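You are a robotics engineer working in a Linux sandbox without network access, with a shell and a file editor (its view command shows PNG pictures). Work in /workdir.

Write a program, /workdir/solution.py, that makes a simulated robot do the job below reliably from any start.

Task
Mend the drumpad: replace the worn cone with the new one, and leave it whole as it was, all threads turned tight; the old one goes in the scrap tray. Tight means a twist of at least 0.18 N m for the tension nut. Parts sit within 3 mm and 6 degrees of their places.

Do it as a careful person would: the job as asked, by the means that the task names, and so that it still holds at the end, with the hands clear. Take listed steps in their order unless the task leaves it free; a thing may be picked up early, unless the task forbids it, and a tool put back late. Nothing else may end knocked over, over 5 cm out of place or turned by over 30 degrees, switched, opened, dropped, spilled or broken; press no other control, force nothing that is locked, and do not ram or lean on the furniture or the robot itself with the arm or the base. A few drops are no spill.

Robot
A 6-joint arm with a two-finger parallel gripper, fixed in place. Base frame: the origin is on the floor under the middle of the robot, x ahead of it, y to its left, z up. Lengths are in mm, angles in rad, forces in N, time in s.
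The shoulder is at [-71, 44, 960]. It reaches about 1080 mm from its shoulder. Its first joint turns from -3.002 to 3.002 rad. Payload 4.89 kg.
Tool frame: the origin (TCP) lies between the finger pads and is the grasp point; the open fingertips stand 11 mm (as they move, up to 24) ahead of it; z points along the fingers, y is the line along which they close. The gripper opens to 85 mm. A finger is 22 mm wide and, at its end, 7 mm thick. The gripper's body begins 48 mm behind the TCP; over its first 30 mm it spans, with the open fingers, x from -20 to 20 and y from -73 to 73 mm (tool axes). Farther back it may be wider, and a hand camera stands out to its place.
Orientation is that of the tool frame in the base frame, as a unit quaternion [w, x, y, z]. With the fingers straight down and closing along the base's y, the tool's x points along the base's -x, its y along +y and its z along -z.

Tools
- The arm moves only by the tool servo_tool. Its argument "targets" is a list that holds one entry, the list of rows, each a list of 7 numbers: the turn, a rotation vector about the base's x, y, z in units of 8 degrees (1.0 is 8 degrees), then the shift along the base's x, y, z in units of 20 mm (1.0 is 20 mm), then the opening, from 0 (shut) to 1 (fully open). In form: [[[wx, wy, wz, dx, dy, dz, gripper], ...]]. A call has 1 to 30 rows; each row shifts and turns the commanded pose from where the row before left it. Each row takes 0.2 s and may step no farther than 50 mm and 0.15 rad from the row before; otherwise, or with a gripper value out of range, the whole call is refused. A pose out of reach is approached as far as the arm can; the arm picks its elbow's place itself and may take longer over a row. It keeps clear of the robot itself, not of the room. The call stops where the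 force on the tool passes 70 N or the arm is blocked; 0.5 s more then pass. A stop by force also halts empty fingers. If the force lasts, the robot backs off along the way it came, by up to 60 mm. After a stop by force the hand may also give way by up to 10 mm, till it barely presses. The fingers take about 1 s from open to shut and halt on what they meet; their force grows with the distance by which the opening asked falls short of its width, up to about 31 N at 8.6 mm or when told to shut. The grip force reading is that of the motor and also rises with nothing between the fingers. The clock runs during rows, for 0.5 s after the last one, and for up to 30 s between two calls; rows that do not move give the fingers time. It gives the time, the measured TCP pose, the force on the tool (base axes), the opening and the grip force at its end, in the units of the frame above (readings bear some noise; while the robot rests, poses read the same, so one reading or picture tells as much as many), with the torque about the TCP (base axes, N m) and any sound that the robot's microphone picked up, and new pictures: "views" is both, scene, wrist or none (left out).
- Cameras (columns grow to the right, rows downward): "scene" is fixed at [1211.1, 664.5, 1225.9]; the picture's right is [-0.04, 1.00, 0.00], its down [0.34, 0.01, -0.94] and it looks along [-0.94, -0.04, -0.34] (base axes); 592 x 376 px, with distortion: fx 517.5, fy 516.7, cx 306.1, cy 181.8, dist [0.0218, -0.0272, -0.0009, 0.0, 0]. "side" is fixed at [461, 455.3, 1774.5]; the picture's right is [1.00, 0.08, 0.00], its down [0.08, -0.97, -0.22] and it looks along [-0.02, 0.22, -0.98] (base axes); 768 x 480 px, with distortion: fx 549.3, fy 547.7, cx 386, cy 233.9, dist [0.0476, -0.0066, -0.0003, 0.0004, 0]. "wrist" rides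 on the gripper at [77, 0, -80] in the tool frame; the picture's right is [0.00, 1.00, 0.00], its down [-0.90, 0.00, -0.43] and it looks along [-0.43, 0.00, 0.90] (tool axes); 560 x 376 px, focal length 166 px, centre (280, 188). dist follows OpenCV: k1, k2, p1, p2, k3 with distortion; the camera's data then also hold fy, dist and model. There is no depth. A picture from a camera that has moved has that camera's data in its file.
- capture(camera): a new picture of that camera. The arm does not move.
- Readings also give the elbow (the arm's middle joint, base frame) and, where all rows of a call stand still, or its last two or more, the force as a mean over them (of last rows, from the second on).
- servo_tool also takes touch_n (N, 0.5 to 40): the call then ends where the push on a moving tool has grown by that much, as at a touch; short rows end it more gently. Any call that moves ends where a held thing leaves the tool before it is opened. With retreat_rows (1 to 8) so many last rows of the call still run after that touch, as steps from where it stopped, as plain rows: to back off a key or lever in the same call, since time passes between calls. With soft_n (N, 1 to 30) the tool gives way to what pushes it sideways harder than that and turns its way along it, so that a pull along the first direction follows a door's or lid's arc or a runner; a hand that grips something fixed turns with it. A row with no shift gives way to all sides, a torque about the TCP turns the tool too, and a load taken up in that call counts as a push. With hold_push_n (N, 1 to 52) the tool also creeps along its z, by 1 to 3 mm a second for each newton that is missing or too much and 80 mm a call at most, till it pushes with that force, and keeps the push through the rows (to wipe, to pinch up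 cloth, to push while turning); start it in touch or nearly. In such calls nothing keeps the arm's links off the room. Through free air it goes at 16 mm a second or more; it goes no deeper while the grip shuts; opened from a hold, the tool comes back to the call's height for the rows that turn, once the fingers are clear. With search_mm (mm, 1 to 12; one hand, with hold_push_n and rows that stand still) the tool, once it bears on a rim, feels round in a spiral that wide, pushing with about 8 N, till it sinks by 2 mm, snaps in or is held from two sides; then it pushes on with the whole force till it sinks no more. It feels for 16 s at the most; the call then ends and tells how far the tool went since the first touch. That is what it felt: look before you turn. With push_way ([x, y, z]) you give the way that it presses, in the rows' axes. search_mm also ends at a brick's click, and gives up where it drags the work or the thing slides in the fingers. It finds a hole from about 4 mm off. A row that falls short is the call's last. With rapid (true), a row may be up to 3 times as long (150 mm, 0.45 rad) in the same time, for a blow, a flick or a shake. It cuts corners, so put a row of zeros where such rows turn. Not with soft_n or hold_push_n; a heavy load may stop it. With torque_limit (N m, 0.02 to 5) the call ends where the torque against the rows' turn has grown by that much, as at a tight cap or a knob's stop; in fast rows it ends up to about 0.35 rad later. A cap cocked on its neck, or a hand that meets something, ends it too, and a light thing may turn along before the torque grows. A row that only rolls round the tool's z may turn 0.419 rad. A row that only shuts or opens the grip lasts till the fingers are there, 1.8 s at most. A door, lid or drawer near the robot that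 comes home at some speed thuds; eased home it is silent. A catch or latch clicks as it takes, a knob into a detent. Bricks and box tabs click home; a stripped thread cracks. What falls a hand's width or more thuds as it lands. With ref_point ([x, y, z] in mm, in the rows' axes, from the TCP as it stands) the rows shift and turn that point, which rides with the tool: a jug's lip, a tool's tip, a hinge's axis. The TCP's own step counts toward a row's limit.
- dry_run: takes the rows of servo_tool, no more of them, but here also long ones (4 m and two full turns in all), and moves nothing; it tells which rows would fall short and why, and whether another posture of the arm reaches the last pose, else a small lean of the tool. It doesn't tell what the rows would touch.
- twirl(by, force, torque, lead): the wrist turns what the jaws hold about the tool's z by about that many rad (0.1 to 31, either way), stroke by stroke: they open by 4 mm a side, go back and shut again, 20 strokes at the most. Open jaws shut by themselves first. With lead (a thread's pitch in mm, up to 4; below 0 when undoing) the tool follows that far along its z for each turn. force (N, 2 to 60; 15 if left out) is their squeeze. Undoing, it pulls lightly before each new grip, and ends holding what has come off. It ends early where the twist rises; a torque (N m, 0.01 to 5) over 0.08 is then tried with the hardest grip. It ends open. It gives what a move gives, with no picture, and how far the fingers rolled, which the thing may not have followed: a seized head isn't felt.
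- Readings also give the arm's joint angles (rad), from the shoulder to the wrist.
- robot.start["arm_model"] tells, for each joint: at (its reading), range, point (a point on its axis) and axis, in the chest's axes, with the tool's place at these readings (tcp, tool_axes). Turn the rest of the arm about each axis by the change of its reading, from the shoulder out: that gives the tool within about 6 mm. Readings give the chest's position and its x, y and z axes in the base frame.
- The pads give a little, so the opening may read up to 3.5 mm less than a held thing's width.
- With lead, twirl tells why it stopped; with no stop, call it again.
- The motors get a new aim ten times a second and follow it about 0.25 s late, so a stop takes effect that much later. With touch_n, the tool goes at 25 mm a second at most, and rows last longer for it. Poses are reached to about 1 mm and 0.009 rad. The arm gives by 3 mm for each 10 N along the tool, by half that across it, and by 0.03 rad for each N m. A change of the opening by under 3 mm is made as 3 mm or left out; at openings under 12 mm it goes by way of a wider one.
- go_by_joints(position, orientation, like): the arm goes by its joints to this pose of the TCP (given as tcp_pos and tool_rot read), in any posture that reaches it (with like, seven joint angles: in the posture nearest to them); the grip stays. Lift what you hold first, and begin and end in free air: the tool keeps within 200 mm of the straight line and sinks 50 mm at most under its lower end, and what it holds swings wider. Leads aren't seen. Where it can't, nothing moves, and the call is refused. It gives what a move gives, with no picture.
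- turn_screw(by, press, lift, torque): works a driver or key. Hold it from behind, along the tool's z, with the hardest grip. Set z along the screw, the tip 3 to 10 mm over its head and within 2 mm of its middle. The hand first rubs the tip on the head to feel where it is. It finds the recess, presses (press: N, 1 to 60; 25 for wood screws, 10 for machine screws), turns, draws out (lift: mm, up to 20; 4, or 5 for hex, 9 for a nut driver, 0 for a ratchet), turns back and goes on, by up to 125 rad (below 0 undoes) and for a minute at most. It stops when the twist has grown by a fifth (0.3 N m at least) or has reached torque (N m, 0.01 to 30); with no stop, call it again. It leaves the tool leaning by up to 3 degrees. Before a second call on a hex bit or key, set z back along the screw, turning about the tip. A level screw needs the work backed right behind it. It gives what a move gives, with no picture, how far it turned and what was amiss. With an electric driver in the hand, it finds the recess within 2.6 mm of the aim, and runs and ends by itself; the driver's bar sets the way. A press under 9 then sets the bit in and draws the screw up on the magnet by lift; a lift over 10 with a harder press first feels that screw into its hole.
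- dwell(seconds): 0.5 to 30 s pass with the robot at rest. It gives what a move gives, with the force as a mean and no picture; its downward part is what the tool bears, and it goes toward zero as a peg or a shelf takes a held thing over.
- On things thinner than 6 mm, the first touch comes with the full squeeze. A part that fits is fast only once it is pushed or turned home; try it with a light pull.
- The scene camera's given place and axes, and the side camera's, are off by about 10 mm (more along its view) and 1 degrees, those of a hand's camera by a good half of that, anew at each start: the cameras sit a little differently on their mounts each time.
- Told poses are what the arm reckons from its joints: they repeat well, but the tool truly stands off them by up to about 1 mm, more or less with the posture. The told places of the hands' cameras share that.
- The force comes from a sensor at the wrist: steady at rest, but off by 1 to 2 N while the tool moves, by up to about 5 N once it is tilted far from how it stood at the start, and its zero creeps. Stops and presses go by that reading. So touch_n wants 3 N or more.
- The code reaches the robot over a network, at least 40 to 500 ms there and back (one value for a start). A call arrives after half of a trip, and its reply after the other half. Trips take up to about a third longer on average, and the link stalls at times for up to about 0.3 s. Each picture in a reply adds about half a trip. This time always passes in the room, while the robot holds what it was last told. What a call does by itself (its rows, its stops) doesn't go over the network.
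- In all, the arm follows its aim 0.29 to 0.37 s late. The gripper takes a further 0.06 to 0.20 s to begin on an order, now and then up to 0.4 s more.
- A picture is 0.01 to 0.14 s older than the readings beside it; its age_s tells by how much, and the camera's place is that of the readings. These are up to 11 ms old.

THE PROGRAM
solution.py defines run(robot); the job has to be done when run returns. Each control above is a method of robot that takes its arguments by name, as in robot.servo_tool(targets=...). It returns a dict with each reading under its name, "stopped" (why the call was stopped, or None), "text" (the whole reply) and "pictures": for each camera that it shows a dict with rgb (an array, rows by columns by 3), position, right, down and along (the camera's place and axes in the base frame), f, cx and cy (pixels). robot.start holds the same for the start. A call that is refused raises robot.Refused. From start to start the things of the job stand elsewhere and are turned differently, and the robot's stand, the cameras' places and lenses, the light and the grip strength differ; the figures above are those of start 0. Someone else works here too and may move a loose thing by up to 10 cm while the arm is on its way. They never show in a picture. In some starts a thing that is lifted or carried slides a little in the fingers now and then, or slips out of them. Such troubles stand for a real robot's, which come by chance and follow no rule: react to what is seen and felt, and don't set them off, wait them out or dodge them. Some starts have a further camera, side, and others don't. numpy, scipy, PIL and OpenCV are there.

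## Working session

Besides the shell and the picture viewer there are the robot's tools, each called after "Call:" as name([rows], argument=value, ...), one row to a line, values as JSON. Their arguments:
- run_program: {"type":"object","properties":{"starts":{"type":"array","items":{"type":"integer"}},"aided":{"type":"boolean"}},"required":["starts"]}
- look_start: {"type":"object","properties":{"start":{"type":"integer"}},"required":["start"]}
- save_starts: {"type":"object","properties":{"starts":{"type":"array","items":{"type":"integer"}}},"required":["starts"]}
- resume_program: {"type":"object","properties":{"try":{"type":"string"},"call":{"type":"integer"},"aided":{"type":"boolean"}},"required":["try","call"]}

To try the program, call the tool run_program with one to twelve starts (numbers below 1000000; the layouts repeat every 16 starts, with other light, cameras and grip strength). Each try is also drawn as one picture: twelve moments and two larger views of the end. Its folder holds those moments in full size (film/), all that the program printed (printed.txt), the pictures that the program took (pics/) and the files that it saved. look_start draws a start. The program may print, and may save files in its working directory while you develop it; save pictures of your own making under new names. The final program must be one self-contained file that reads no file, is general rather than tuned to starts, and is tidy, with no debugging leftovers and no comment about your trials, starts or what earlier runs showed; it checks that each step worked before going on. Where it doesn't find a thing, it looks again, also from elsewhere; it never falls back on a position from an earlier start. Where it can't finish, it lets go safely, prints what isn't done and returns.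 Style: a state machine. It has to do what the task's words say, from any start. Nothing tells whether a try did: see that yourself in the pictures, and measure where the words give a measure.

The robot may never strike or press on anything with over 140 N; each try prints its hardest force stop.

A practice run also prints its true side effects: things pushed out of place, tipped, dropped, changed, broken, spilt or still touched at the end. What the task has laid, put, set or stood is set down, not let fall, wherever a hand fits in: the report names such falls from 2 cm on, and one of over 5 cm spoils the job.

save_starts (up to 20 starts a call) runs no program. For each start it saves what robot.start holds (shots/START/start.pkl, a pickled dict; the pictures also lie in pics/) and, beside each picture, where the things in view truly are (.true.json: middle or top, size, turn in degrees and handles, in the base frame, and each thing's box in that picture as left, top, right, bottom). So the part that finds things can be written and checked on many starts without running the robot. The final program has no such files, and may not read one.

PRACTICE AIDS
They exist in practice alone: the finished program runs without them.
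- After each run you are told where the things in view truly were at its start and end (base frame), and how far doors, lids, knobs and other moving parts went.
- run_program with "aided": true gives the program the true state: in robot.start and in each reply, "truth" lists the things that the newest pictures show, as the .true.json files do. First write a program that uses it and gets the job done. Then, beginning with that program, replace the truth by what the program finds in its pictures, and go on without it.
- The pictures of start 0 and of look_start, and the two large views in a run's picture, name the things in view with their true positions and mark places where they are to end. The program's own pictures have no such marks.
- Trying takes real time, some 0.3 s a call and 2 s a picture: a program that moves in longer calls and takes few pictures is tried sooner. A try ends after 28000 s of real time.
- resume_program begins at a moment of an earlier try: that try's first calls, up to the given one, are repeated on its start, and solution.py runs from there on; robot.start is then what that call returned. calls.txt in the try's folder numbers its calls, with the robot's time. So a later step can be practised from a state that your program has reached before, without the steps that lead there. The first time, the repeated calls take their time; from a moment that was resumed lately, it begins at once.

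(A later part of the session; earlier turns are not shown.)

```bash
cd /workdir; sed -n 1,420p src/h_job.py
```

```text
# ---------------------------------------------------------------- the job

class Job:
    """The state machine. Each state does one step, checks it and names the next state.

    An errand names a thing and the state that delivers it once it is in the hand. Trouble leads to the state
    "recover", which has the thing put aside or looked for, so that the errand can begin anew.
    """

    def __init__(self, robot):
        self.robot, self.arm = robot, Arm(robot)
        self.errands = [(name, "put_aside") for name in NUTS] + [("bench", "take_stock"), ("stack", "park_part")]
        self.errands += [("worn cone", "scrap_cone"), ("new cone", "seat_cone"), ("stack", "fit_part")]
        self.errands += [(name, "start_nut") for name in NUTS[::-1]] + [("bench", "take_stock")]
        self.drum_leads, self.drum_foot, self.first_view, self.first_looks = [], None, None, []
        self.mount, self.bench = np.zeros(6), None
        self.turns = dict.fromkeys(NUTS, 0.0)
        self.missing, self.just_found, self.vain_searches, self.failed_grips = {}, None, 0, []
        self.held, self.grasp, self.stack_aside = None, None, None

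    # ------------------------------------------------------------ moving and looking

    def view(self):
        picture = self.robot.capture(camera="wrist")["pictures"]["wrist"]
        return View(picture, self.mount, self.arm.width)

    def over_table(self, place, axes, opening):
        """How far the hand stays above the table at a pose, apart from the fingers' ends."""
        hand = hand_points(opening)
        return place[2] + (hand[hand[:, 2] < -20] @ axes[2]).min() - self.bench.table - 6

    def room(self, place, axes, opening, skip=()):
        """How far the hand and the wrist are from the nearest thing at a pose."""
        bench, housings = self.bench, self.arm.housings(place, axes)
        wrist_room = np.minimum(bench.gaps(housings), np.maximum(housings[:, 2] - bench.table, -bench.inset(housings))) - 70
        return min(bench.gaps(place + hand_points(opening) @ axes.T, skip).min(), self.over_table(place, axes, opening), wrist_room.min())

    def clear(self, place, axes):
        load_room = self.bench.gaps(self.load_at(place, axes).points()).min() if self.held else np.inf
        return load_room > 16 and self.room(place, axes, max(self.arm.width, self.arm.opening)) > 9

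    def travel(self, goal, axes):
        """Goes up, across and down to a pose, and carries a load no higher than it has to."""
        arm = self.arm
        pivot = self.grasp[0] if self.held else np.zeros(3)
        stops = [(arm.aim, arm.aim_axes), (goal, axes)]
        if length(goal[:2] - arm.aim[:2]) > 6 or length(turn_between(arm.aim_axes, axes)) > 0.2:
            for z in self.bench.table + np.arange(CARRY_HEIGHT if self.held and not self.missing else TRAVEL_HEIGHT, SAFE_HEIGHT + 60, 10):
                tops = [(arm.within_reach(at(place, z), way) if place[2] < z else place, way) for place, way in stops]
                if all(self.clear(*pose) for pose in tops + arm.line(*tops, 12.0, pivot)):
                    break
            else:
                raise Trouble("the hand has no free way")
            stops[1:1] = [top for top, stop in zip(tops, stops) if top[0][2] > stop[0][2]]
        poses = []
        for start, end in zip(stops, stops[1:]):
            poses += arm.line(start, end, 35.0, pivot) + [end] * (0 if end is stops[-1] else 2)
        arm.follow(poses)

    def look_from(self, xy, height, wrist):
        arm = self.arm
        arm.opening = arm.opening if self.held else 85.0
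        axes = attitude(arm.heading_for(xy, wrist))
        place = arm.within_reach(self.bench.point(xy, height), axes)
        while not self.clear(place, axes) and place[2] < self.bench.table + SAFE_HEIGHT:
            place = arm.within_reach(place + at(-8 * unit(self.bench.back), 8.0), axes)
        self.travel(place, axes)
        return self.view()

    def look_round(self, xy, height, wrists=(-1.57, 1.57)):
        return [self.look_from(xy, height, wrist) for wrist in sorted(wrists, reverse=bool(self.arm.wrist > 0))]

    def confirm(self, thing, views, half):
        """A thing as the views show it close to its pose, or None. What is hidden counts as being there."""
        views = [view for view in views if not self.bench.hides(thing, view)]
        if not views:
            return thing
        seen, score = thing.adjusted(views, half, half / 16)
        self.note("confirm", thing.name, len(views), seen.middle - thing.middle, score)
        return seen if score > thing.FAINT and np.abs(seen.middle - thing.middle).max() < 0.9 * half else None

    def feel_top(self, top, span):
        """The height at which the shut fingers meet a thing's top, within a span of where it is expected."""
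        arm = self.arm
        arm.settle(top + UP * (fingertips(0) + span), arm.aim_axes, 1.0)
        touched = arm.feel(top[2] + fingertips(0) - span, 3.5, 1.2)
        z = arm.place[2] - fingertips(0)
        arm.move(arm.aim + UP * 30)
        if not touched:
            raise Trouble("the fingers feel nothing where something should be")
        return z

    # ------------------------------------------------------------ holding

    def load_at(self, place, axes):
        return self.held.posed(place + axes @ self.grasp[0], axes @ self.grasp[1])

    def hand_for(self, load, grasp=None):
        """The pose of the hand that has a thing at a pose. A grasp is the thing's pose in the tool frame."""
        offset, own_axes = grasp or self.grasp
        axes = load.axes @ own_axes.T
        return load.middle - axes @ offset, axes

    def hold(self, thing):
        self.bench.remove(thing.name)
        self.turns.pop(thing.name, None)
        self.held, self.grasp = thing, ((thing.middle - self.arm.place) @ self.arm.axes, self.arm.axes.T @ thing.axes)

    def check_grip(self):
        if not self.arm.holds() or self.head_slipped():
            raise Trouble("the %s left the fingers" % ("head" if self.head_slipped() else self.held.name))

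    def head_slipped(self):
        return isinstance(self.held, Stack) and self.arm.holds() and self.arm.width < HOOP_RADIUS - RIM_BORE - 2.5

    def lower(self, place, axes, back):
        """Takes the open hand down to a grip from some way back."""
        self.arm.settle(place + back, axes)
        if self.arm.feel(place[2], 6.0, 4.5, back):
            raise Trouble("the fingers met something on their way down")
        self.arm.trust_reading()
        self.arm.settle(place, axes, 0.6)

    def carry(self, load, above):
        """Takes the held thing to some way above a pose."""
        place, axes = self.hand_for(load)
        self.travel(self.arm.within_reach(place + UP * above, axes, 2.0), axes)
        self.check_grip()

    def set_down(self, load, above, below):
        """Lowers the held thing until it touches, and says how far above the expected height that was."""
        place, axes = self.hand_for(load)
        self.arm.settle(place + UP * above, axes, 0.4)
        touched = self.arm.feel(place[2] - below, 3.5, 1.2)
        if touched and self.arm.place[2] > place[2] + above - 1:
            touched = self.arm.feel(place[2] - below, 3.5, 1.2)
        self.note("down", load.name, touched, self.arm.place - place, self.arm.width)
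        self.check_grip()
        if not touched:
            raise Trouble("nothing bears the %s" % self.held.name)
        return self.arm.place[2] - place[2]

    def release(self, thing, opening, rise):
        self.arm.grip(opening)
        self.held = None
        self.bench.put(thing)
        self.arm.trust_reading()
        self.arm.move(self.arm.within_reach(self.arm.aim + UP * rise, self.arm.aim_axes, 2.0), step=15.0)

    # ------------------------------------------------------------ getting to know the bench

    def find_drum(self):
        arm = self.arm
        if not self.drum_leads:
            places = grid(arm.base, 1100, 4.0)
            cameras = [View(picture) for name, picture in self.robot.start["pictures"].items() if name != "wrist"]
            score = sum(ndimage.maximum_filter(ring_score(view, places, USUAL_TABLE + 73), 13) for view in cameras)
            score = ndimage.uniform_filter(score, 13) * (length(places - arm.base) > arm.STAND_RADIUS)
            for _ in range(4):
                self.drum_leads.append(peak(score, places)[0])
                score *= length(places - self.drum_leads[-1]) > 150
        near = self.drum_leads.pop(0)
        arm.opening = 85.0
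        radius, z = max(length(arm.place[:2] - arm.base), 530.0), max(arm.place[2], USUAL_TABLE + SAFE_HEIGHT)
        arm.move(arm.within_reach(at(arm.place, z), arm.aim_axes))
        arm.move(arm.within_reach(at(arm.base + radius * unit(bearing(arm.place[:2] - arm.base)), z), arm.aim_axes))
        stand = arm.base + min(radius, 750.0) * unit(bearing(near - arm.base))
        arm.swing(at(stand, z), attitude(arm.heading_for(stand, -np.pi / 2)))
        self.mount = np.zeros(6)
        self.first_view = self.view()
        middle, score = find_spot(self.first_view, near, USUAL_TABLE + MESH_HEIGHT, 140)
        if score < 0.3:
            raise Trouble("the drum is not in view")
        self.drum_leads.insert(0, middle)
        self.drum_foot = at(middle, USUAL_TABLE)
        return "measure_drum"

    def measure_drum(self):
        arm, foot = self.arm, self.drum_foot
        home = arm.homeward(foot)
        self.first_looks = []
        for way, offset, height, wrist in ((0, 40, 320, -1.57), (0, 40, 320, 1.57), (1.57, 90, 205, 1.57),
                                           (0, -25, 160, 0.0), (-1.57, 90, 205, -1.57), (0, 60, 175, -2.6)):
            xy = foot[:2] + offset * unit(home + way)
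            axes = attitude(arm.heading_for(xy, wrist))
            arm.move(arm.within_reach(at(xy, foot[2] + height), axes), axes)
            self.first_looks.append((arm.place, arm.axes, self.view()))
        views = [look[2] for look in self.first_looks]
        fit = DrumFit(views, foot)
        self.note("drum", fit.values, fit.support(0), fit.support(3, 4, 5))
        if fit.support(0) < 0.3 or fit.support(3, 4, 5) < 0.9:
            raise Trouble("the drum's outline is not clear")
        top = min((ring[0] for ring in fit.rings(fit.values)[3:]), key=lambda top: length(top[:2] - arm.base))
        arm.opening = 0.0
        arm.move(top + UP * 60, attitude(arm.heading_for(top, -2.6)))
        fit.set_table(self.feel_top(top, 20.0) - NUT_TOP)
        self.mount = fit.values[:6]
        self.first_view.remount(self.mount)
        bench = self.bench = Bench(fit, [self.first_view] + views)
        self.note("bench", bench.table, bench.foot, bench.slant, bench.left, bench.front, bench.right)
        for thing in (bench.seat, bench.in_cup(Cone("worn cone", "ochre")), *(bench.on_stud(name, 0.0) for name in NUTS)):
            bench.put(thing)
        for thing in (Tray("tray", bench.point(bench.centre)), Cone("new cone", "blue").resting(bench.point(bench.centre))):
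            found, score = self.sightings(thing, views[:2])[0]
            self.note("first", found.name, found.middle, score)
            bench.put(found)
            if score < thing.CLEAR:
                self.lose(found)
        return "choose"

    def sightings(self, thing, views):
        """Poses that a thing may have, each with its score, the best first."""
        found = [thing.recognised(views, place, half) for place, half in self.bench.leads(thing, views)]
        return sorted([sighting for sighting in found if not self.bench.taken(sighting[0])] + [(thing, -1.0)], key=lambda sighting: -sighting[1])

    def look_past_known(self, xy, height, wrists):
        """Views without the outlines of the things whose places are known."""
        views = self.look_round(xy, height, wrists)
        for view, thing in product(views, self.bench.things.values()):
            if not (isinstance(thing, Piece) and self.bench.hides(thing, view)):
                view.erase(thing.strokes(view))
        return views

    def changed_places(self):
        """Looks once more from where the drum was measured, for places that show something new."""
        views, marks = [], []
        self.arm.opening = 85.0
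        for place, axes, before in self.first_looks:
            self.travel(place, axes)
            self.arm.settle(place, axes)
            views.append(self.view())
            marks.append(self.bench.changes(before, views[-1]))
        return self.bench.peaks(views, marks, 4)[:3]

    def hints(self, thing):
        """Places that are worth a close look, as they turn up in views from where a thing was and from elsewhere."""
        bench = self.bench
        for index, xy in enumerate((thing.middle[:2], bench.beside(-150, -20), bench.beside(20, -110), bench.beside(140, 30))):
            views = self.look_past_known(xy, SEARCH_HEIGHT - 30 * self.vain_searches, np.array([-1.57, 1.57]) + 0.5 * self.vain_searches)
            self.note("leads", thing.name, *[np.append(rough.middle, score) for rough, score in self.sightings(thing, views)[:2]])
            yield from [rough.middle for rough, score in self.sightings(thing, views)[:2] if score > thing.CLEAR / 2]
            if index == 0 and isinstance(thing, Nut) and not self.held:
                yield from self.changed_places()

    def search(self):
        bench, thing = self.bench, next(iter(self.missing.values()))
        if isinstance(thing, Nut) and length(thing.middle[:2] - bench.studs[thing.name]) < 8:
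            views = self.look_past_known(thing.middle, SEARCH_HEIGHT, (-1.57, 1.57))
            if max(bench.on_stud(thing.name, rise).fitted(views, 1)[1] for rise in (0, THREAD_LENGTH)) > 1.7 * thing.CLEAR:
                self.turns[thing.name] = THREAD_LENGTH / PITCH
                return self.found(bench.on_stud(thing.name, THREAD_LENGTH))
        for xy in self.hints(thing):
            place = bench.floor(xy) if isinstance(thing, Piece) else bench.point(xy)
            views = self.look_past_known(place, TRAVEL_HEIGHT + 30 * isinstance(thing, Round), (-2.1, 0.0, 2.1))
            found, score = thing.recognised(views, place, 15)
            self.note("close", found.middle, found.tilt, found.way, score)
            if score > thing.CLEAR and not bench.taken(found):
                return self.found(found)
        print("The %s is nowhere to be seen." % thing.name)
        bench.decoys, self.vain_searches = [], self.vain_searches + 1
        return "search" if self.vain_searches < 3 else "give_up"

    def take_stock(self):
        """Checks that the loose things on the table are still where they were left."""
        bench = self.bench
        loose = [thing for thing in bench.things.values() if length(thing.middle[:2] - bench.centre) > SHELL_RADIUS and thing.name not in self.turns]
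        views = self.look_round(np.mean([thing.middle for thing in loose], axis=0), SEARCH_HEIGHT)
        for thing in loose:
            if not self.confirm(thing, views, 6):
                self.lose(thing)
        return self.done()

    # ------------------------------------------------------------ keeping track

    def known(self, name):
        return self.held if self.held and self.held.name == name else self.bench.things.get(name)

    def lose(self, thing):
        self.bench.remove(thing.name)
        self.turns.pop(thing.name, None)
        self.missing.update((part.name, part) for part in thing.parts())
        return "choose"

    def found(self, thing):
        bench = self.bench
        del self.missing[thing.name]
        bench.put(bench.settled(thing) if isinstance(thing, Round) else thing)
        self.just_found, self.vain_searches = thing.name, 0
        if "head" in bench.things and "hoop" in bench.things and bench.things["hoop"].sits_at(bench.things["head"]):
            bench.remove("head")
            hoop = bench.remove("hoop")
            bench.put(bench.settled(Stack(hoop.middle, hoop.axes)))
        return "choose"

    def done(self):
        del self.errands[0]
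        return "choose"

    def scrapped(self):
        return self.bench.things["tray"].contains(self.bench.things["worn cone"].middle)

    def choose(self):
        if self.missing:
            return "search"
        if not self.errands:
            if self.scrapped():
                return "withdraw"
            self.errands.append(("worn cone", "scrap_cone"))
        self.errands = [errand for errand in self.errands if errand[0] not in ("head", "hoop")]
        if self.errands[0][0] == "stack" and not self.known("stack"):
            self.errands.insert(0, self.toward_stack())
        name, delivery = self.errands[0]
        if self.held or name == "bench":
            return delivery
        thing = self.known(name)
        if name == "stack" and (self.bench.lies_flat(thing) if delivery == "park_part" else thing.sits_at(self.bench.seat)):
            return self.done()
        if isinstance(thing, Round):
            return "make_room" if delivery == "park_part" else "take_part"
        if name in self.turns:
            return "undo_nut" if delivery == "put_aside" else "drive_nut"
        if delivery == "scrap_cone" and self.scrapped():
            return self.done()
        if thing.resting_tilt() and delivery != "put_aside":
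            self.errands.insert(0, (name, "put_aside"))
        return "take_piece"

    # ------------------------------------------------------------ loose nuts and cones

    def grips(self, piece, best_lean=None):
        """Poses of the hand that can take a piece, each with its merit and with the piece as the hand sees it."""
        arm, bench = self.arm, self.bench
        height, between_pads, _, leans = piece.HOLDS[piece.resting_tilt()]
        leans = (best_lean, *leans) if best_lean else leans
        in_cup = length(piece.middle[:2] - bench.centre) < 5 and piece.middle[2] < bench.table + HEAD_FOOT
        target = piece.point(height) + UP * (4.5 if in_cup else 0.0)
        headings = piece.way + np.array([np.pi, 0.0]) if piece.lies() else arm.heading_for(target, np.arange(-14, 15) * 0.2)
        for lean, (index, heading) in product(leans, enumerate(headings)):
            backward = piece.lies() and index > 0
            axes = leaning(heading, lean)
            place = target - axes @ between_pads
            if not (backward and lean < -0.4) and arm.reaches(place, axes, 45):
                room = self.room(place, axes, piece.OPENING, (piece.name, "cup") if in_cup else (piece.name,))
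                merit = min(room, 14) - 14 * abs(lean - leans[0]) - 5 * backward - 0.2 * abs(arm.wrist_for(place, axes) - arm.wrist)
                merit -= 25 * sum(length(place - pose[0]) < 15 and length(turn_between(axes, pose[1])) < 0.3 for pose in self.failed_grips)
                if room > -3:
                    way = piece.way if piece.lies() else heading
                    yield merit, place, axes, piece.posed(piece.middle, turn(UP * (way - piece.way)) @ piece.axes)

    def take_piece(self):
        arm, (name, delivery) = self.arm, self.errands[0]
        grips = list(self.grips(self.bench.things[name], self.stroke(name)[0] if delivery == "start_nut" else None))
        if not grips:
            raise Trouble("the hand has no room at the %s" % name)
        merit, place, axes, piece = max(grips, key=lambda grip: grip[0])
        self.note("grip", name, merit, lean_of(axes), piece.tilt)
        above = piece.points()[:, 2].max() + 6 - (place + hand_points(piece.OPENING) @ axes.T)[:, 2].min()
        arm.opening = piece.OPENING
        self.travel(place + UP * above, axes)
        arm.settle(place + UP * above, axes, 1.0)
        if name != self.just_found:
            seen = self.confirm(piece, [self.view()], 4)
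            if not seen:
                return self.lose(piece)
            place, piece = place + (seen.middle - piece.middle) / 2, piece.posed((seen.middle + piece.middle) / 2, piece.axes)
        self.just_found = None
        self.failed_grips.append((place, axes))
        self.lower(place, axes, UP * above)
        arm.grip(piece.SQUEEZE)
        if not arm.holds():
            self.bench.decoys.append(piece)
        if not arm.holds() or abs(arm.width - piece.HOLDS[piece.resting_tilt()][2]) > 4.5:
            raise Trouble("the grip on the %s reads %.1f mm" % (name, arm.width))
        self.failed_grips, self.bench.decoys = [], []
        self.hold(piece.posed(piece.middle - arm.axes[:, 1] * ((piece.middle - arm.place) @ arm.axes[:, 1]), piece.axes))
        arm.move(arm.aim + UP * 14, step=7.0)
        self.check_grip()
        return delivery

    def ways_to_put(self, place, tilt, least_room, skip=()):
        """Poses in which the held piece can be let go at a place, the best first."""
        ways = []
        for way in all_round(30):
            load = self.held.resting(place, tilt, way)
            pose = self.hand_for(load)
            room = self.room(*pose, self.held.OPENING, skip) if self.arm.reaches(*pose, 50) else -np.inf
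            if room > least_room:
                ways.append((0.5 * abs(self.arm.wrist_for(*pose) - self.arm.wrist) - min(room, 16), load))
        return [load for _, load in sorted(ways, key=lambda way: way[0])]

    def upright_at(self, place, skip=()):
        ways = self.ways_to_put(place, 0.0, -3, skip)
        if not ways:
            raise Trouble("the hand has no room to put the %s" % self.held.name)
        return ways[0]

    def spot_aside(self):
        """The pose in which to let the held piece go on the table, and the pose in which it comes to rest there.

        The piece ends upright if this grip allows it, and else so that the next grip gets further.
        """
        bench, piece = self.bench, self.held
        places, gaps = bench.spots(18, 32)
        cost = length(places - self.arm.place[:2]) / 8 - np.minimum(gaps, 36) - np.minimum(bench.inset(places), 70) / 3
        if ("stack", "park_part") in self.errands and self.known("stack"):
            self.stack_aside = self.stack_aside or self.place_aside(self.known("stack"))
        if ("stack", "park_part") in self.errands and self.stack_aside:
            cost += 100 * (length(places - self.stack_aside.middle[:2]) < 150)
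        for tilt in [tilt for tilt in piece.LET_GO_TILTS if tilt < piece.tilt - 0.3] + [piece.resting_tilt()]:
            if self.over_table(*self.hand_for(piece.resting(bench.point(bench.centre), tilt)), piece.OPENING) > 8:
                for xy in places[np.argsort(cost)][:300:2]:
                    for load in self.ways_to_put(bench.point(xy), tilt, 8)[:6]:
                        at_rest = load.resting(bench.point(xy), load.resting_tilt(), load.way)
                        if not load.resting_tilt() or any(grip[0] > 9 for grip in self.grips(at_rest)):
                            return load, at_rest
        raise Trouble("the table has no room for the %s" % piece.name)

    def put_aside(self):
```

```bash
cd /workdir; sed -n 421,800p src/h_job.py
```

```text
        load, at_rest = self.spot_aside()
        self.note("aside", load.name, (load.middle[:2] - self.bench.centre) @ self.bench.frame, load.tilt, lean_of(self.hand_for(load)[1]))
        self.carry(load, 28.0)
        intruder = self.bench.intruder(self.view(), self.bench.point(load.middle))
        self.note("intruder", intruder and intruder.name)
        if intruder:
            self.lose(intruder)
            raise Trouble("the %s has been moved" % intruder.name)
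        self.set_down(load, 16.0, 8.0)
        self.release(at_rest, load.OPENING, 45.0)
        seen = self.confirm(at_rest, [self.view()], 8)
        if seen:
            self.bench.put(seen)
        else:
            self.lose(at_rest)
        return "choose" if at_rest.resting_tilt() else self.done()

    def scrap_cone(self):
        tray = self.bench.things["tray"]
        load = self.upright_at(tray.middle + UP * TRAY_FLOOR)
        self.carry(load, 60.0)
        if not self.confirm(tray, [self.view()], 8) and self.just_found != "tray":
            return self.lose(tray)
        self.just_found = None
        if self.set_down(load, 34.0, 8.0) > 16:
            raise Trouble("something is in the cone's way")
        self.release(load, load.OPENING, 55.0)
        return self.done() if self.confirm(load, [self.view()], 8) else self.lose(load)

    def seat_cone(self):
        arm, bench = self.arm, self.bench
        load = self.upright_at(bench.point(bench.centre, CUP_FLOOR), ("cup",))
        self.carry(load, 40.0)
        for offset in ((0, 0), *(2.0 * unit(load.way + all_round(4)[[0, 2, 1, 3]]))):
            if self.set_down(load.posed(load.middle + at(offset, 0.0), load.axes), 18.0, 6.0) < 6:
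                break
            arm.move(arm.aim + UP * 8)
        else:
            raise Trouble("the cone does not go into its cup")
        self.release(load, load.OPENING, 42.0)
        tip = load.point(2 * load.half)
        arm.opening = 0.0
        self.travel(tip + UP * 45, attitude(arm.heading_for(tip, arm.wrist)))
        high_by = self.feel_top(tip, 12.0) - tip[2]
        self.note("cone top", high_by)
        if abs(high_by) > 2.5:
            raise Trouble("the cone does not sit in its cup")
        return self.done()

    # ------------------------------------------------------------ nuts on their studs

    def turning_pose(self, name, lean, wrist):
        place = self.bench.point(self.bench.studs[name], TURNING_HEIGHT)
        return place, leaning(self.arm.heading_for(place, wrist), lean)

    def stroke(self, name, leans=(0.0, 0.14, 0.2, 0.28, 0.36)):
        """The lean and the range of the last joint with which a nut is turned fastest."""
        wrists, plans = np.arange(-20, 21) * 0.1425, []
        for lean in leans:
            poses = [self.turning_pose(name, lean, wrist) for wrist in wrists]
            fine = [self.arm.reaches(*pose, 16) and self.room(*pose, TURNING_OPENING, (name, "stack", "shell")) > 9 for pose in poses]
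            for (run,) in ndimage.find_objects(ndimage.label(fine)[0]):
                low, high = wrists[run][[0, -1]]
                plans.append(((high - low) / (3 + (high - low) * (2.8 if lean else 1.0)) - 0.1 * abs(lean), lean, low, high))
        if not plans or max(plans)[0] < 0.1:
            raise Trouble("the hand can't turn at the %s" % name)
        return max(plans)[1:]

    def reach_nut(self, name, lean, wrist):
        """Puts the open fingers round a nut, with the last joint at an angle."""
        arm = self.arm
        place, axes = self.turning_pose(name, lean, wrist)
        if length(arm.place - place) < 8 and abs(lean_of(arm.axes) - lean) < 0.04:
            arm.roll(wrist - arm.wrist, place[2] - arm.aim[2], first=[arm.grip_row(TURNING_OPENING)])
            if arm.stopped:
                raise Trouble("the hand can't turn back")
            arm.trust_reading()
            if length((arm.place - place) * (1, 1, 0.4)) > 0.6 or length(split(arm.axes)[1] - split(axes)[1]) > 0.012:
                arm.settle(place, axes)
        else:
            arm.grip(max(arm.width, TURNING_OPENING))
            arm.opening = TURNING_OPENING
            self.travel(arm.within_reach(place + UP * 30, axes, 2.0), axes)
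            self.lower(place, axes, UP * (20.0 + self.turns[name] * PITCH))

    def twist_nut(self, name, wrist, torque_limit):
        """Grips a nut and turns it along its thread until the last joint is at an angle; says whether it went all the way."""
        arm, start = self.arm, self.arm.wrist
        first = [arm.grip_row(0.0)] + [arm.row(-UP * 0.8)] * int(wrist > start)
        ran = arm.roll(wrist - start, (start - wrist) / TAU * PITCH, first=first, torque_limit=torque_limit)
        if abs(arm.width - 2 * NUT_RADIUS) > 3:
            raise Trouble("the grip on the %s reads %.1f mm" % (name, arm.width))
        self.turns[name] += (start - arm.wrist) / TAU
        return ran

    def undo_nut(self):
        arm, name = self.arm, self.errands[0][0]
        lean, low, high = self.stroke(name)
        self.note("stroke", name, lean, low, high)
        while self.turns[name] * PITCH < 2.2 * THREAD_LENGTH:
            self.reach_nut(name, lean, high)
            if not self.twist_nut(name, low, 1.0):
                raise Trouble("the %s does not turn" % name)
            z = arm.place[2]
            if self.turns[name] * PITCH > THREAD_LENGTH - 0.1 and not arm.feel(z + 6, 6.0, 1.2):
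                self.hold(self.bench.on_stud(name, THREAD_LENGTH + arm.place[2] - z))
                arm.feel(z + 16, 12.0, 2.5)
                self.check_grip()
                return "put_aside"
        raise Trouble("the %s does not come off" % name)

    def start_nut(self):
        arm, name = self.arm, self.held.name
        lean = round(lean_of(self.hand_for(self.held)[1]), 2)
        lean, low, high = self.stroke(name, (lean if abs(lean) > 0.05 else 0.0,))
        axes = self.turning_pose(name, lean, low)[1]
        load = self.bench.on_stud(name, THREAD_LENGTH)
        load = load.posed(load.middle, axes @ self.grasp[1])
        self.carry(load, 24.0)
        if self.set_down(load, 16.0, 5.0) > 4:
            arm.send([arm.row()] * 5, hold_push_n=8, search_mm=4, push_way=(-UP).tolist())
            arm.aim = arm.place.copy()
            self.note("searched", arm.place - self.hand_for(load)[0])
            self.check_grip()
            if arm.place[2] - self.hand_for(load)[0][2] > 4:
                raise Trouble("the %s does not find its stud" % name)
        self.held, self.turns[name] = None, THREAD_LENGTH / PITCH
        self.bench.put(load)
        self.twist_nut(name, min(arm.wrist + 1.3, high), 0.1)
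        return "drive_nut"

    def drive_nut(self):
        name = self.errands[0][0]
        lean, low, high = self.stroke(name)
        while self.turns[name] > -2.5:
            self.reach_nut(name, lean, low)
            if not self.twist_nut(name, high, 0.1):
                self.note("seated", self.turns[name], self.arm.twist)
                if self.turns[name] < 1:
                    return "tighten_nut"
                print("The %s binds before its seat and comes off again." % name)
                self.errands.insert(0, (name, "put_aside"))
                return "choose"
        raise Trouble("the %s does not reach its seat" % name)

    def tighten_nut(self):
        arm, name = self.arm, self.errands[0][0]
        lean, low, high = self.stroke(name)
        self.reach_nut(name, lean, np.clip(arm.wrist - 0.3, low, max(low, high - 1.2)))
        arm.rest()
        idle, start = arm.twist, arm.wrist
        arm.grip(0.0)
        while abs(arm.twist - idle) < TIGHT:
            if arm.wrist > min(start + 1.2, high):
                self.turns[name] -= (arm.wrist - start) / TAU
                return "drive_nut"
            if not arm.roll(np.clip((TIGHT + 0.03 - abs(arm.twist - idle)) / 1.3, 0.04, 0.14), pace=0.07):
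                raise Trouble("the hand is stopped at the %s" % name)
            self.note("twist", arm.wrist, arm.twist - idle)
        self.turns[name] = 0.0
        self.release(self.bench.on_stud(name, 0.0), TURNING_OPENING, 22.0)
        return self.done()

    # ------------------------------------------------------------ the hoop and the head

    def pinch_room(self, part, grasp, skip=()):
        place, axes = self.hand_for(part, grasp)
        if abs(self.arm.wrist_for(place, axes)) > 2.7 or not self.arm.reaches(place, axes, self.bench.table + TRAVEL_HEIGHT - place[2]):
            return -np.inf
        return self.room(place, axes, PINCH_OPENING, (part.name, *self.turns, *skip))

    def pinch_for(self, part):
        """The grasp on a part: the present one, or one for which the hand has room both where the part is and on the drum."""
        def merit(grasp):
            spare = self.arm.reach_left(*self.hand_for(seat, grasp))
            return min(self.pinch_room(part, grasp), self.pinch_room(seat, grasp, ("head", "hoop")), 8) + spare / 100

        if part is self.held:
            return self.grasp
        seat = part.posed(self.bench.seat.middle, self.bench.seat.axes)
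        grasp = max(part.pinches(), key=merit)
        if merit(grasp) < -2:
            raise Trouble("the hand has no room at the %s" % part.name)
        return grasp

    def turned_free(self, part, grasp, middle, skip):
        """A level pose of a part at a place, turned so that the hand and the ears have room, or None."""
        for change in sorted(all_round(24) - np.pi, key=abs):
            pose = part.posed(middle, turn(UP * (self.bench.back + change)))
            if self.pinch_room(pose, grasp, skip) > 12 and self.bench.gaps(pose.ears(), skip).min(initial=99) > 22:
                return pose
        return None

    def place_aside(self, part):
        """The pose in which a part is laid aside: at a free place, or else at one that small pieces can be cleared from."""
        bench, grasp = self.bench, self.pinch_for(part)
        for skip in [(part.name,)] + [(part.name, "new cone", *NUTS)] * (part is not self.held):
            places, gaps = bench.spots(HOOP_RADIUS, 50, skip)
            cost = length(places - bench.centre) / 15 - np.minimum(gaps, 25) - np.minimum(bench.inset(places), 105) / 4
            for xy in places[np.argsort(cost)]:
                if pose := self.turned_free(part, grasp, bench.laid(part, xy, 0.0).middle, skip):
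                    return pose
        raise Trouble("the table has no room for the %s" % part.name)

    def seat_for(self, part):
        """The pose in which a part is fitted: on the drum, but the hoop alone on the head. None if that can't be done."""
        bench, head, grasp = self.bench, self.known("head"), self.pinch_for(part)
        if part.name == "hoop" and not head.sits_at(bench.seat):
            return self.turned_free(part, grasp, head.middle, ("head", "hoop")) if bench.lies_flat(head) else None
        seat = part.posed(bench.seat.middle, bench.seat.axes)
        return seat if self.pinch_room(seat, grasp, ("head",)) > -2 else None

    def toward_stack(self):
        """The next errand toward having the hoop on the head again."""
        hoop = self.known("hoop")
        if self.known("head") is not self.held and self.seat_for(hoop):
            return "hoop", "fit_part"
        return ("head", "fit_part") if hoop is not self.held and self.bench.lies_flat(hoop) else ("hoop", "park_part")

    def make_room(self):
        self.stack_aside = self.place_aside(self.known(self.errands[0][0]))
        in_way = [name for name, thing in self.bench.things.items() if isinstance(thing, Piece) and self.stack_aside.covers(thing)]
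        self.note("part aside", (self.stack_aside.middle[:2] - self.bench.centre) @ self.bench.frame, str(in_way))
        self.errands[:0] = [(name, "put_aside") for name in in_way]
        return "choose" if in_way else "take_part"

    def see_held_part(self):
        """Measures how a part hangs in the hand: it can sag between the pads and slide round its own axis."""
        arm, views, (offset, own_axes) = self.arm, [self.view()], self.grasp
        load, pads = self.load_at(arm.place, arm.axes), arm.place + arm.axes[:, 2] * 18
        lever = 0.0, np.copysign(np.mean(load.WALL), offset[1]), PINCH_HEIGHT - MESH_HEIGHT - 18
        sags = arm.axes @ turn(at(grid((0, 0), 0.3, 0.0075).reshape(-1, 2), 0.0))
        middles, axes = pads + sags @ lever, sags @ attitude(bearing(own_axes[:, 0]))
        best = np.argmax(load.outline_scores(views, middles, axes))
        rough = load.posed(middles[best], axes[best])
        seen, support = rough.fitted(views, [0.3, 0.3, 0.6, 0.02, 0.02], pads)
        seen = seen.with_ears(views)
        self.note("held part", seen.middle - load.middle, turn_between(load.axes, rough.axes), turn_between(load.axes, seen.axes), support)
        if support < seen.CLEAR / 2:
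            raise Trouble("the %s is not clearly seen in the hand" % seen.name)
        self.hold(seen)

    def take_part(self):
        arm, part = self.arm, self.known(self.errands[0][0])
        grasp = self.pinch_for(part)
        place, axes = self.hand_for(part, grasp)
        arm.opening = PINCH_OPENING
        self.travel(place - axes[:, 2] * 24, axes)
        views = [self.view()]
        seen, support = part.adjusted(views, 8, 1.0)[0].fitted(views, [4, 4, 0.3, 0.003, 0.003])
        self.note("part seen", seen.middle - part.middle, seen.way - part.way, support, seen.match(views))
        if support < part.CLEAR:
            return self.lose(part)
        place, axes = self.hand_for(seen, grasp)
        self.lower(place, axes, -axes[:, 2] * 18)
        arm.grip(0.0)
        if not seen.fits_grip(arm.width):
            raise Trouble("the grip on the %s reads %.1f mm" % (seen.name, arm.width))
        self.hold(seen)
        if arm.feel(place[2] + 36 + 100 * seen.tilt, 14.0, 3.0):
            raise Trouble("the %s sticks" % seen.name)
        self.check_grip()
        self.see_held_part()
        arm.move(*self.hand_for(seen.posed(seen.middle + UP * (42 + 100 * seen.tilt), turn(UP * seen.way))), step=6.0)
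        self.check_grip()
        self.see_held_part()
        return self.errands[0][1]

    def let_go(self, part):
        """Opens the pinch and measures where the part has come to rest."""
        self.release(part, PINCH_OPENING, 30.0)
        views = [self.look_from(part.middle, TRAVEL_HEIGHT, self.arm.wrist)]
        seen, support = part.adjusted(views, 12, 1.0)[0].parts()[-1].fitted(views, [4, 4, 4, 0.05, 0.05])
        seen = seen.with_ears(views)
        self.note("let go", seen.middle - part.middle, turn_between(part.axes, seen.axes), support)
        if support < seen.CLEAR:
            return self.lose(part)
        self.bench.put(self.bench.settled(part.posed(seen.middle, seen.axes)))
        return "choose"

    def park_part(self):
        load = self.place_aside(self.held)
        self.carry(load, 30.0)
        if self.set_down(load, 22.0, 14.0) > 14:
            raise Trouble("something is in the %s's way" % load.name)
        return self.let_go(load)

    def fit_part(self):
        """Tries a part on its seat: shifted if it stops high, turned about the nearest stud if only a far ear stops it."""
        seat = self.seat_for(self.held)
        if not seat:
            raise Trouble("the hand has no room to fit the %s" % self.held.name)
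        finger_on_rim = RIM_TOP - PINCH_HEIGHT + fingertips(0) if seat.name == "hoop" else 0.0
        stud = self.bench.point(min(self.bench.studs.values(), key=lambda xy: length(xy - self.hand_for(seat)[0][:2])))
        shifts, swivels = cycle(at(0.9 * unit(all_round(6)[[0, 3, 1, 4, 2, 5]]), 0.0)), cycle((0.011, -0.011, 0.022, -0.022, 0.0))
        shift, swivel = np.zeros(3), np.eye(3)
        for _ in range(10):
            self.carry(seat, 42.0)
            self.see_held_part()
            high_by = self.set_down(seat.posed(stud + swivel @ (seat.middle - stud) + shift, swivel @ seat.axes), 27.0, 6.0)
            if high_by < finger_on_rim + 3:
                state = self.let_go(seat)
                return self.lose(self.known("head")) if seat.name == "hoop" else state
            if high_by < 15 and seat.name == "stack":
                swivel = turn(UP * next(swivels))
            else:
                shift = next(shifts)
        raise Trouble("the %s does not go on" % seat.name)

    # ------------------------------------------------------------ trouble and the end

    def free_hand(self):
        """Opens the fingers unless they carry something, and backs off upward."""
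        arm = self.arm
        arm.rest()
        if not (self.held and arm.holds()):
            arm.grip(max(arm.width + 14, arm.opening))
        arm.feel(arm.place[2] + 28, 15.0, 4.0)

    def recover(self):
        arm, held = self.arm, self.held
        if held and arm.holds() and not self.head_slipped() and self.errands[0][1] in ("put_aside", "park_part"):
            self.bench.shun(self.load_at(arm.place, arm.axes).middle)
        self.free_hand()
        if self.bench is None:
            return "find_drum"
        if self.head_slipped():
            head, self.held = self.load_at(arm.place, arm.axes).parts()
            self.lose(head)
            self.see_held_part()
        elif held and arm.holds():
            errand = held.name, "park_part" if isinstance(held, Round) else "put_aside"
            self.errands[:0] = [errand] * (self.errands[0] != errand)
        elif held:
            self.lose(self.load_at(arm.place, arm.axes))
            self.held = None
        elif not self.missing and self.errands and self.errands[0][0] in self.bench.things:
            self.lose(self.bench.things[self.errands[0][0]])
            self.errands.insert(0, ("bench", "take_stock"))
        return "choose"

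    def give_up(self):
        """Says what is left to do, sets what the hand holds down on whatever is under it, and backs off."""
        print("Not done:", "; ".join("%s: %s" % (name, delivery.replace("_", " ")) for name, delivery in self.errands))
        with suppress(Trouble, self.robot.Refused):
            if self.held and self.arm.holds():
                self.arm.feel(self.bench.table + 15, 4.0, 3.0)
            self.held = None
            self.free_hand()

    def withdraw(self):
        self.look_from(self.bench.beside(-60, -80), SAFE_HEIGHT, 0.0)
        print("The drumpad is mended.")

    def note(self, *what):
        print(*what)

    def work(self, state="find_drum"):
        steps = troubles = 0
        while state:
            steps += 1
            if steps > MOST_STEPS or troubles > MOST_TROUBLES:
                state = "give_up"
            try:
                state = getattr(self, state)()
            except (Trouble, ValueError, self.robot.Refused) as trouble:
                print("Trouble in %s: %s." % (state, trouble))
                state, troubles = "recover", troubles + 1


def run(robot):
    Job(robot).work()
```

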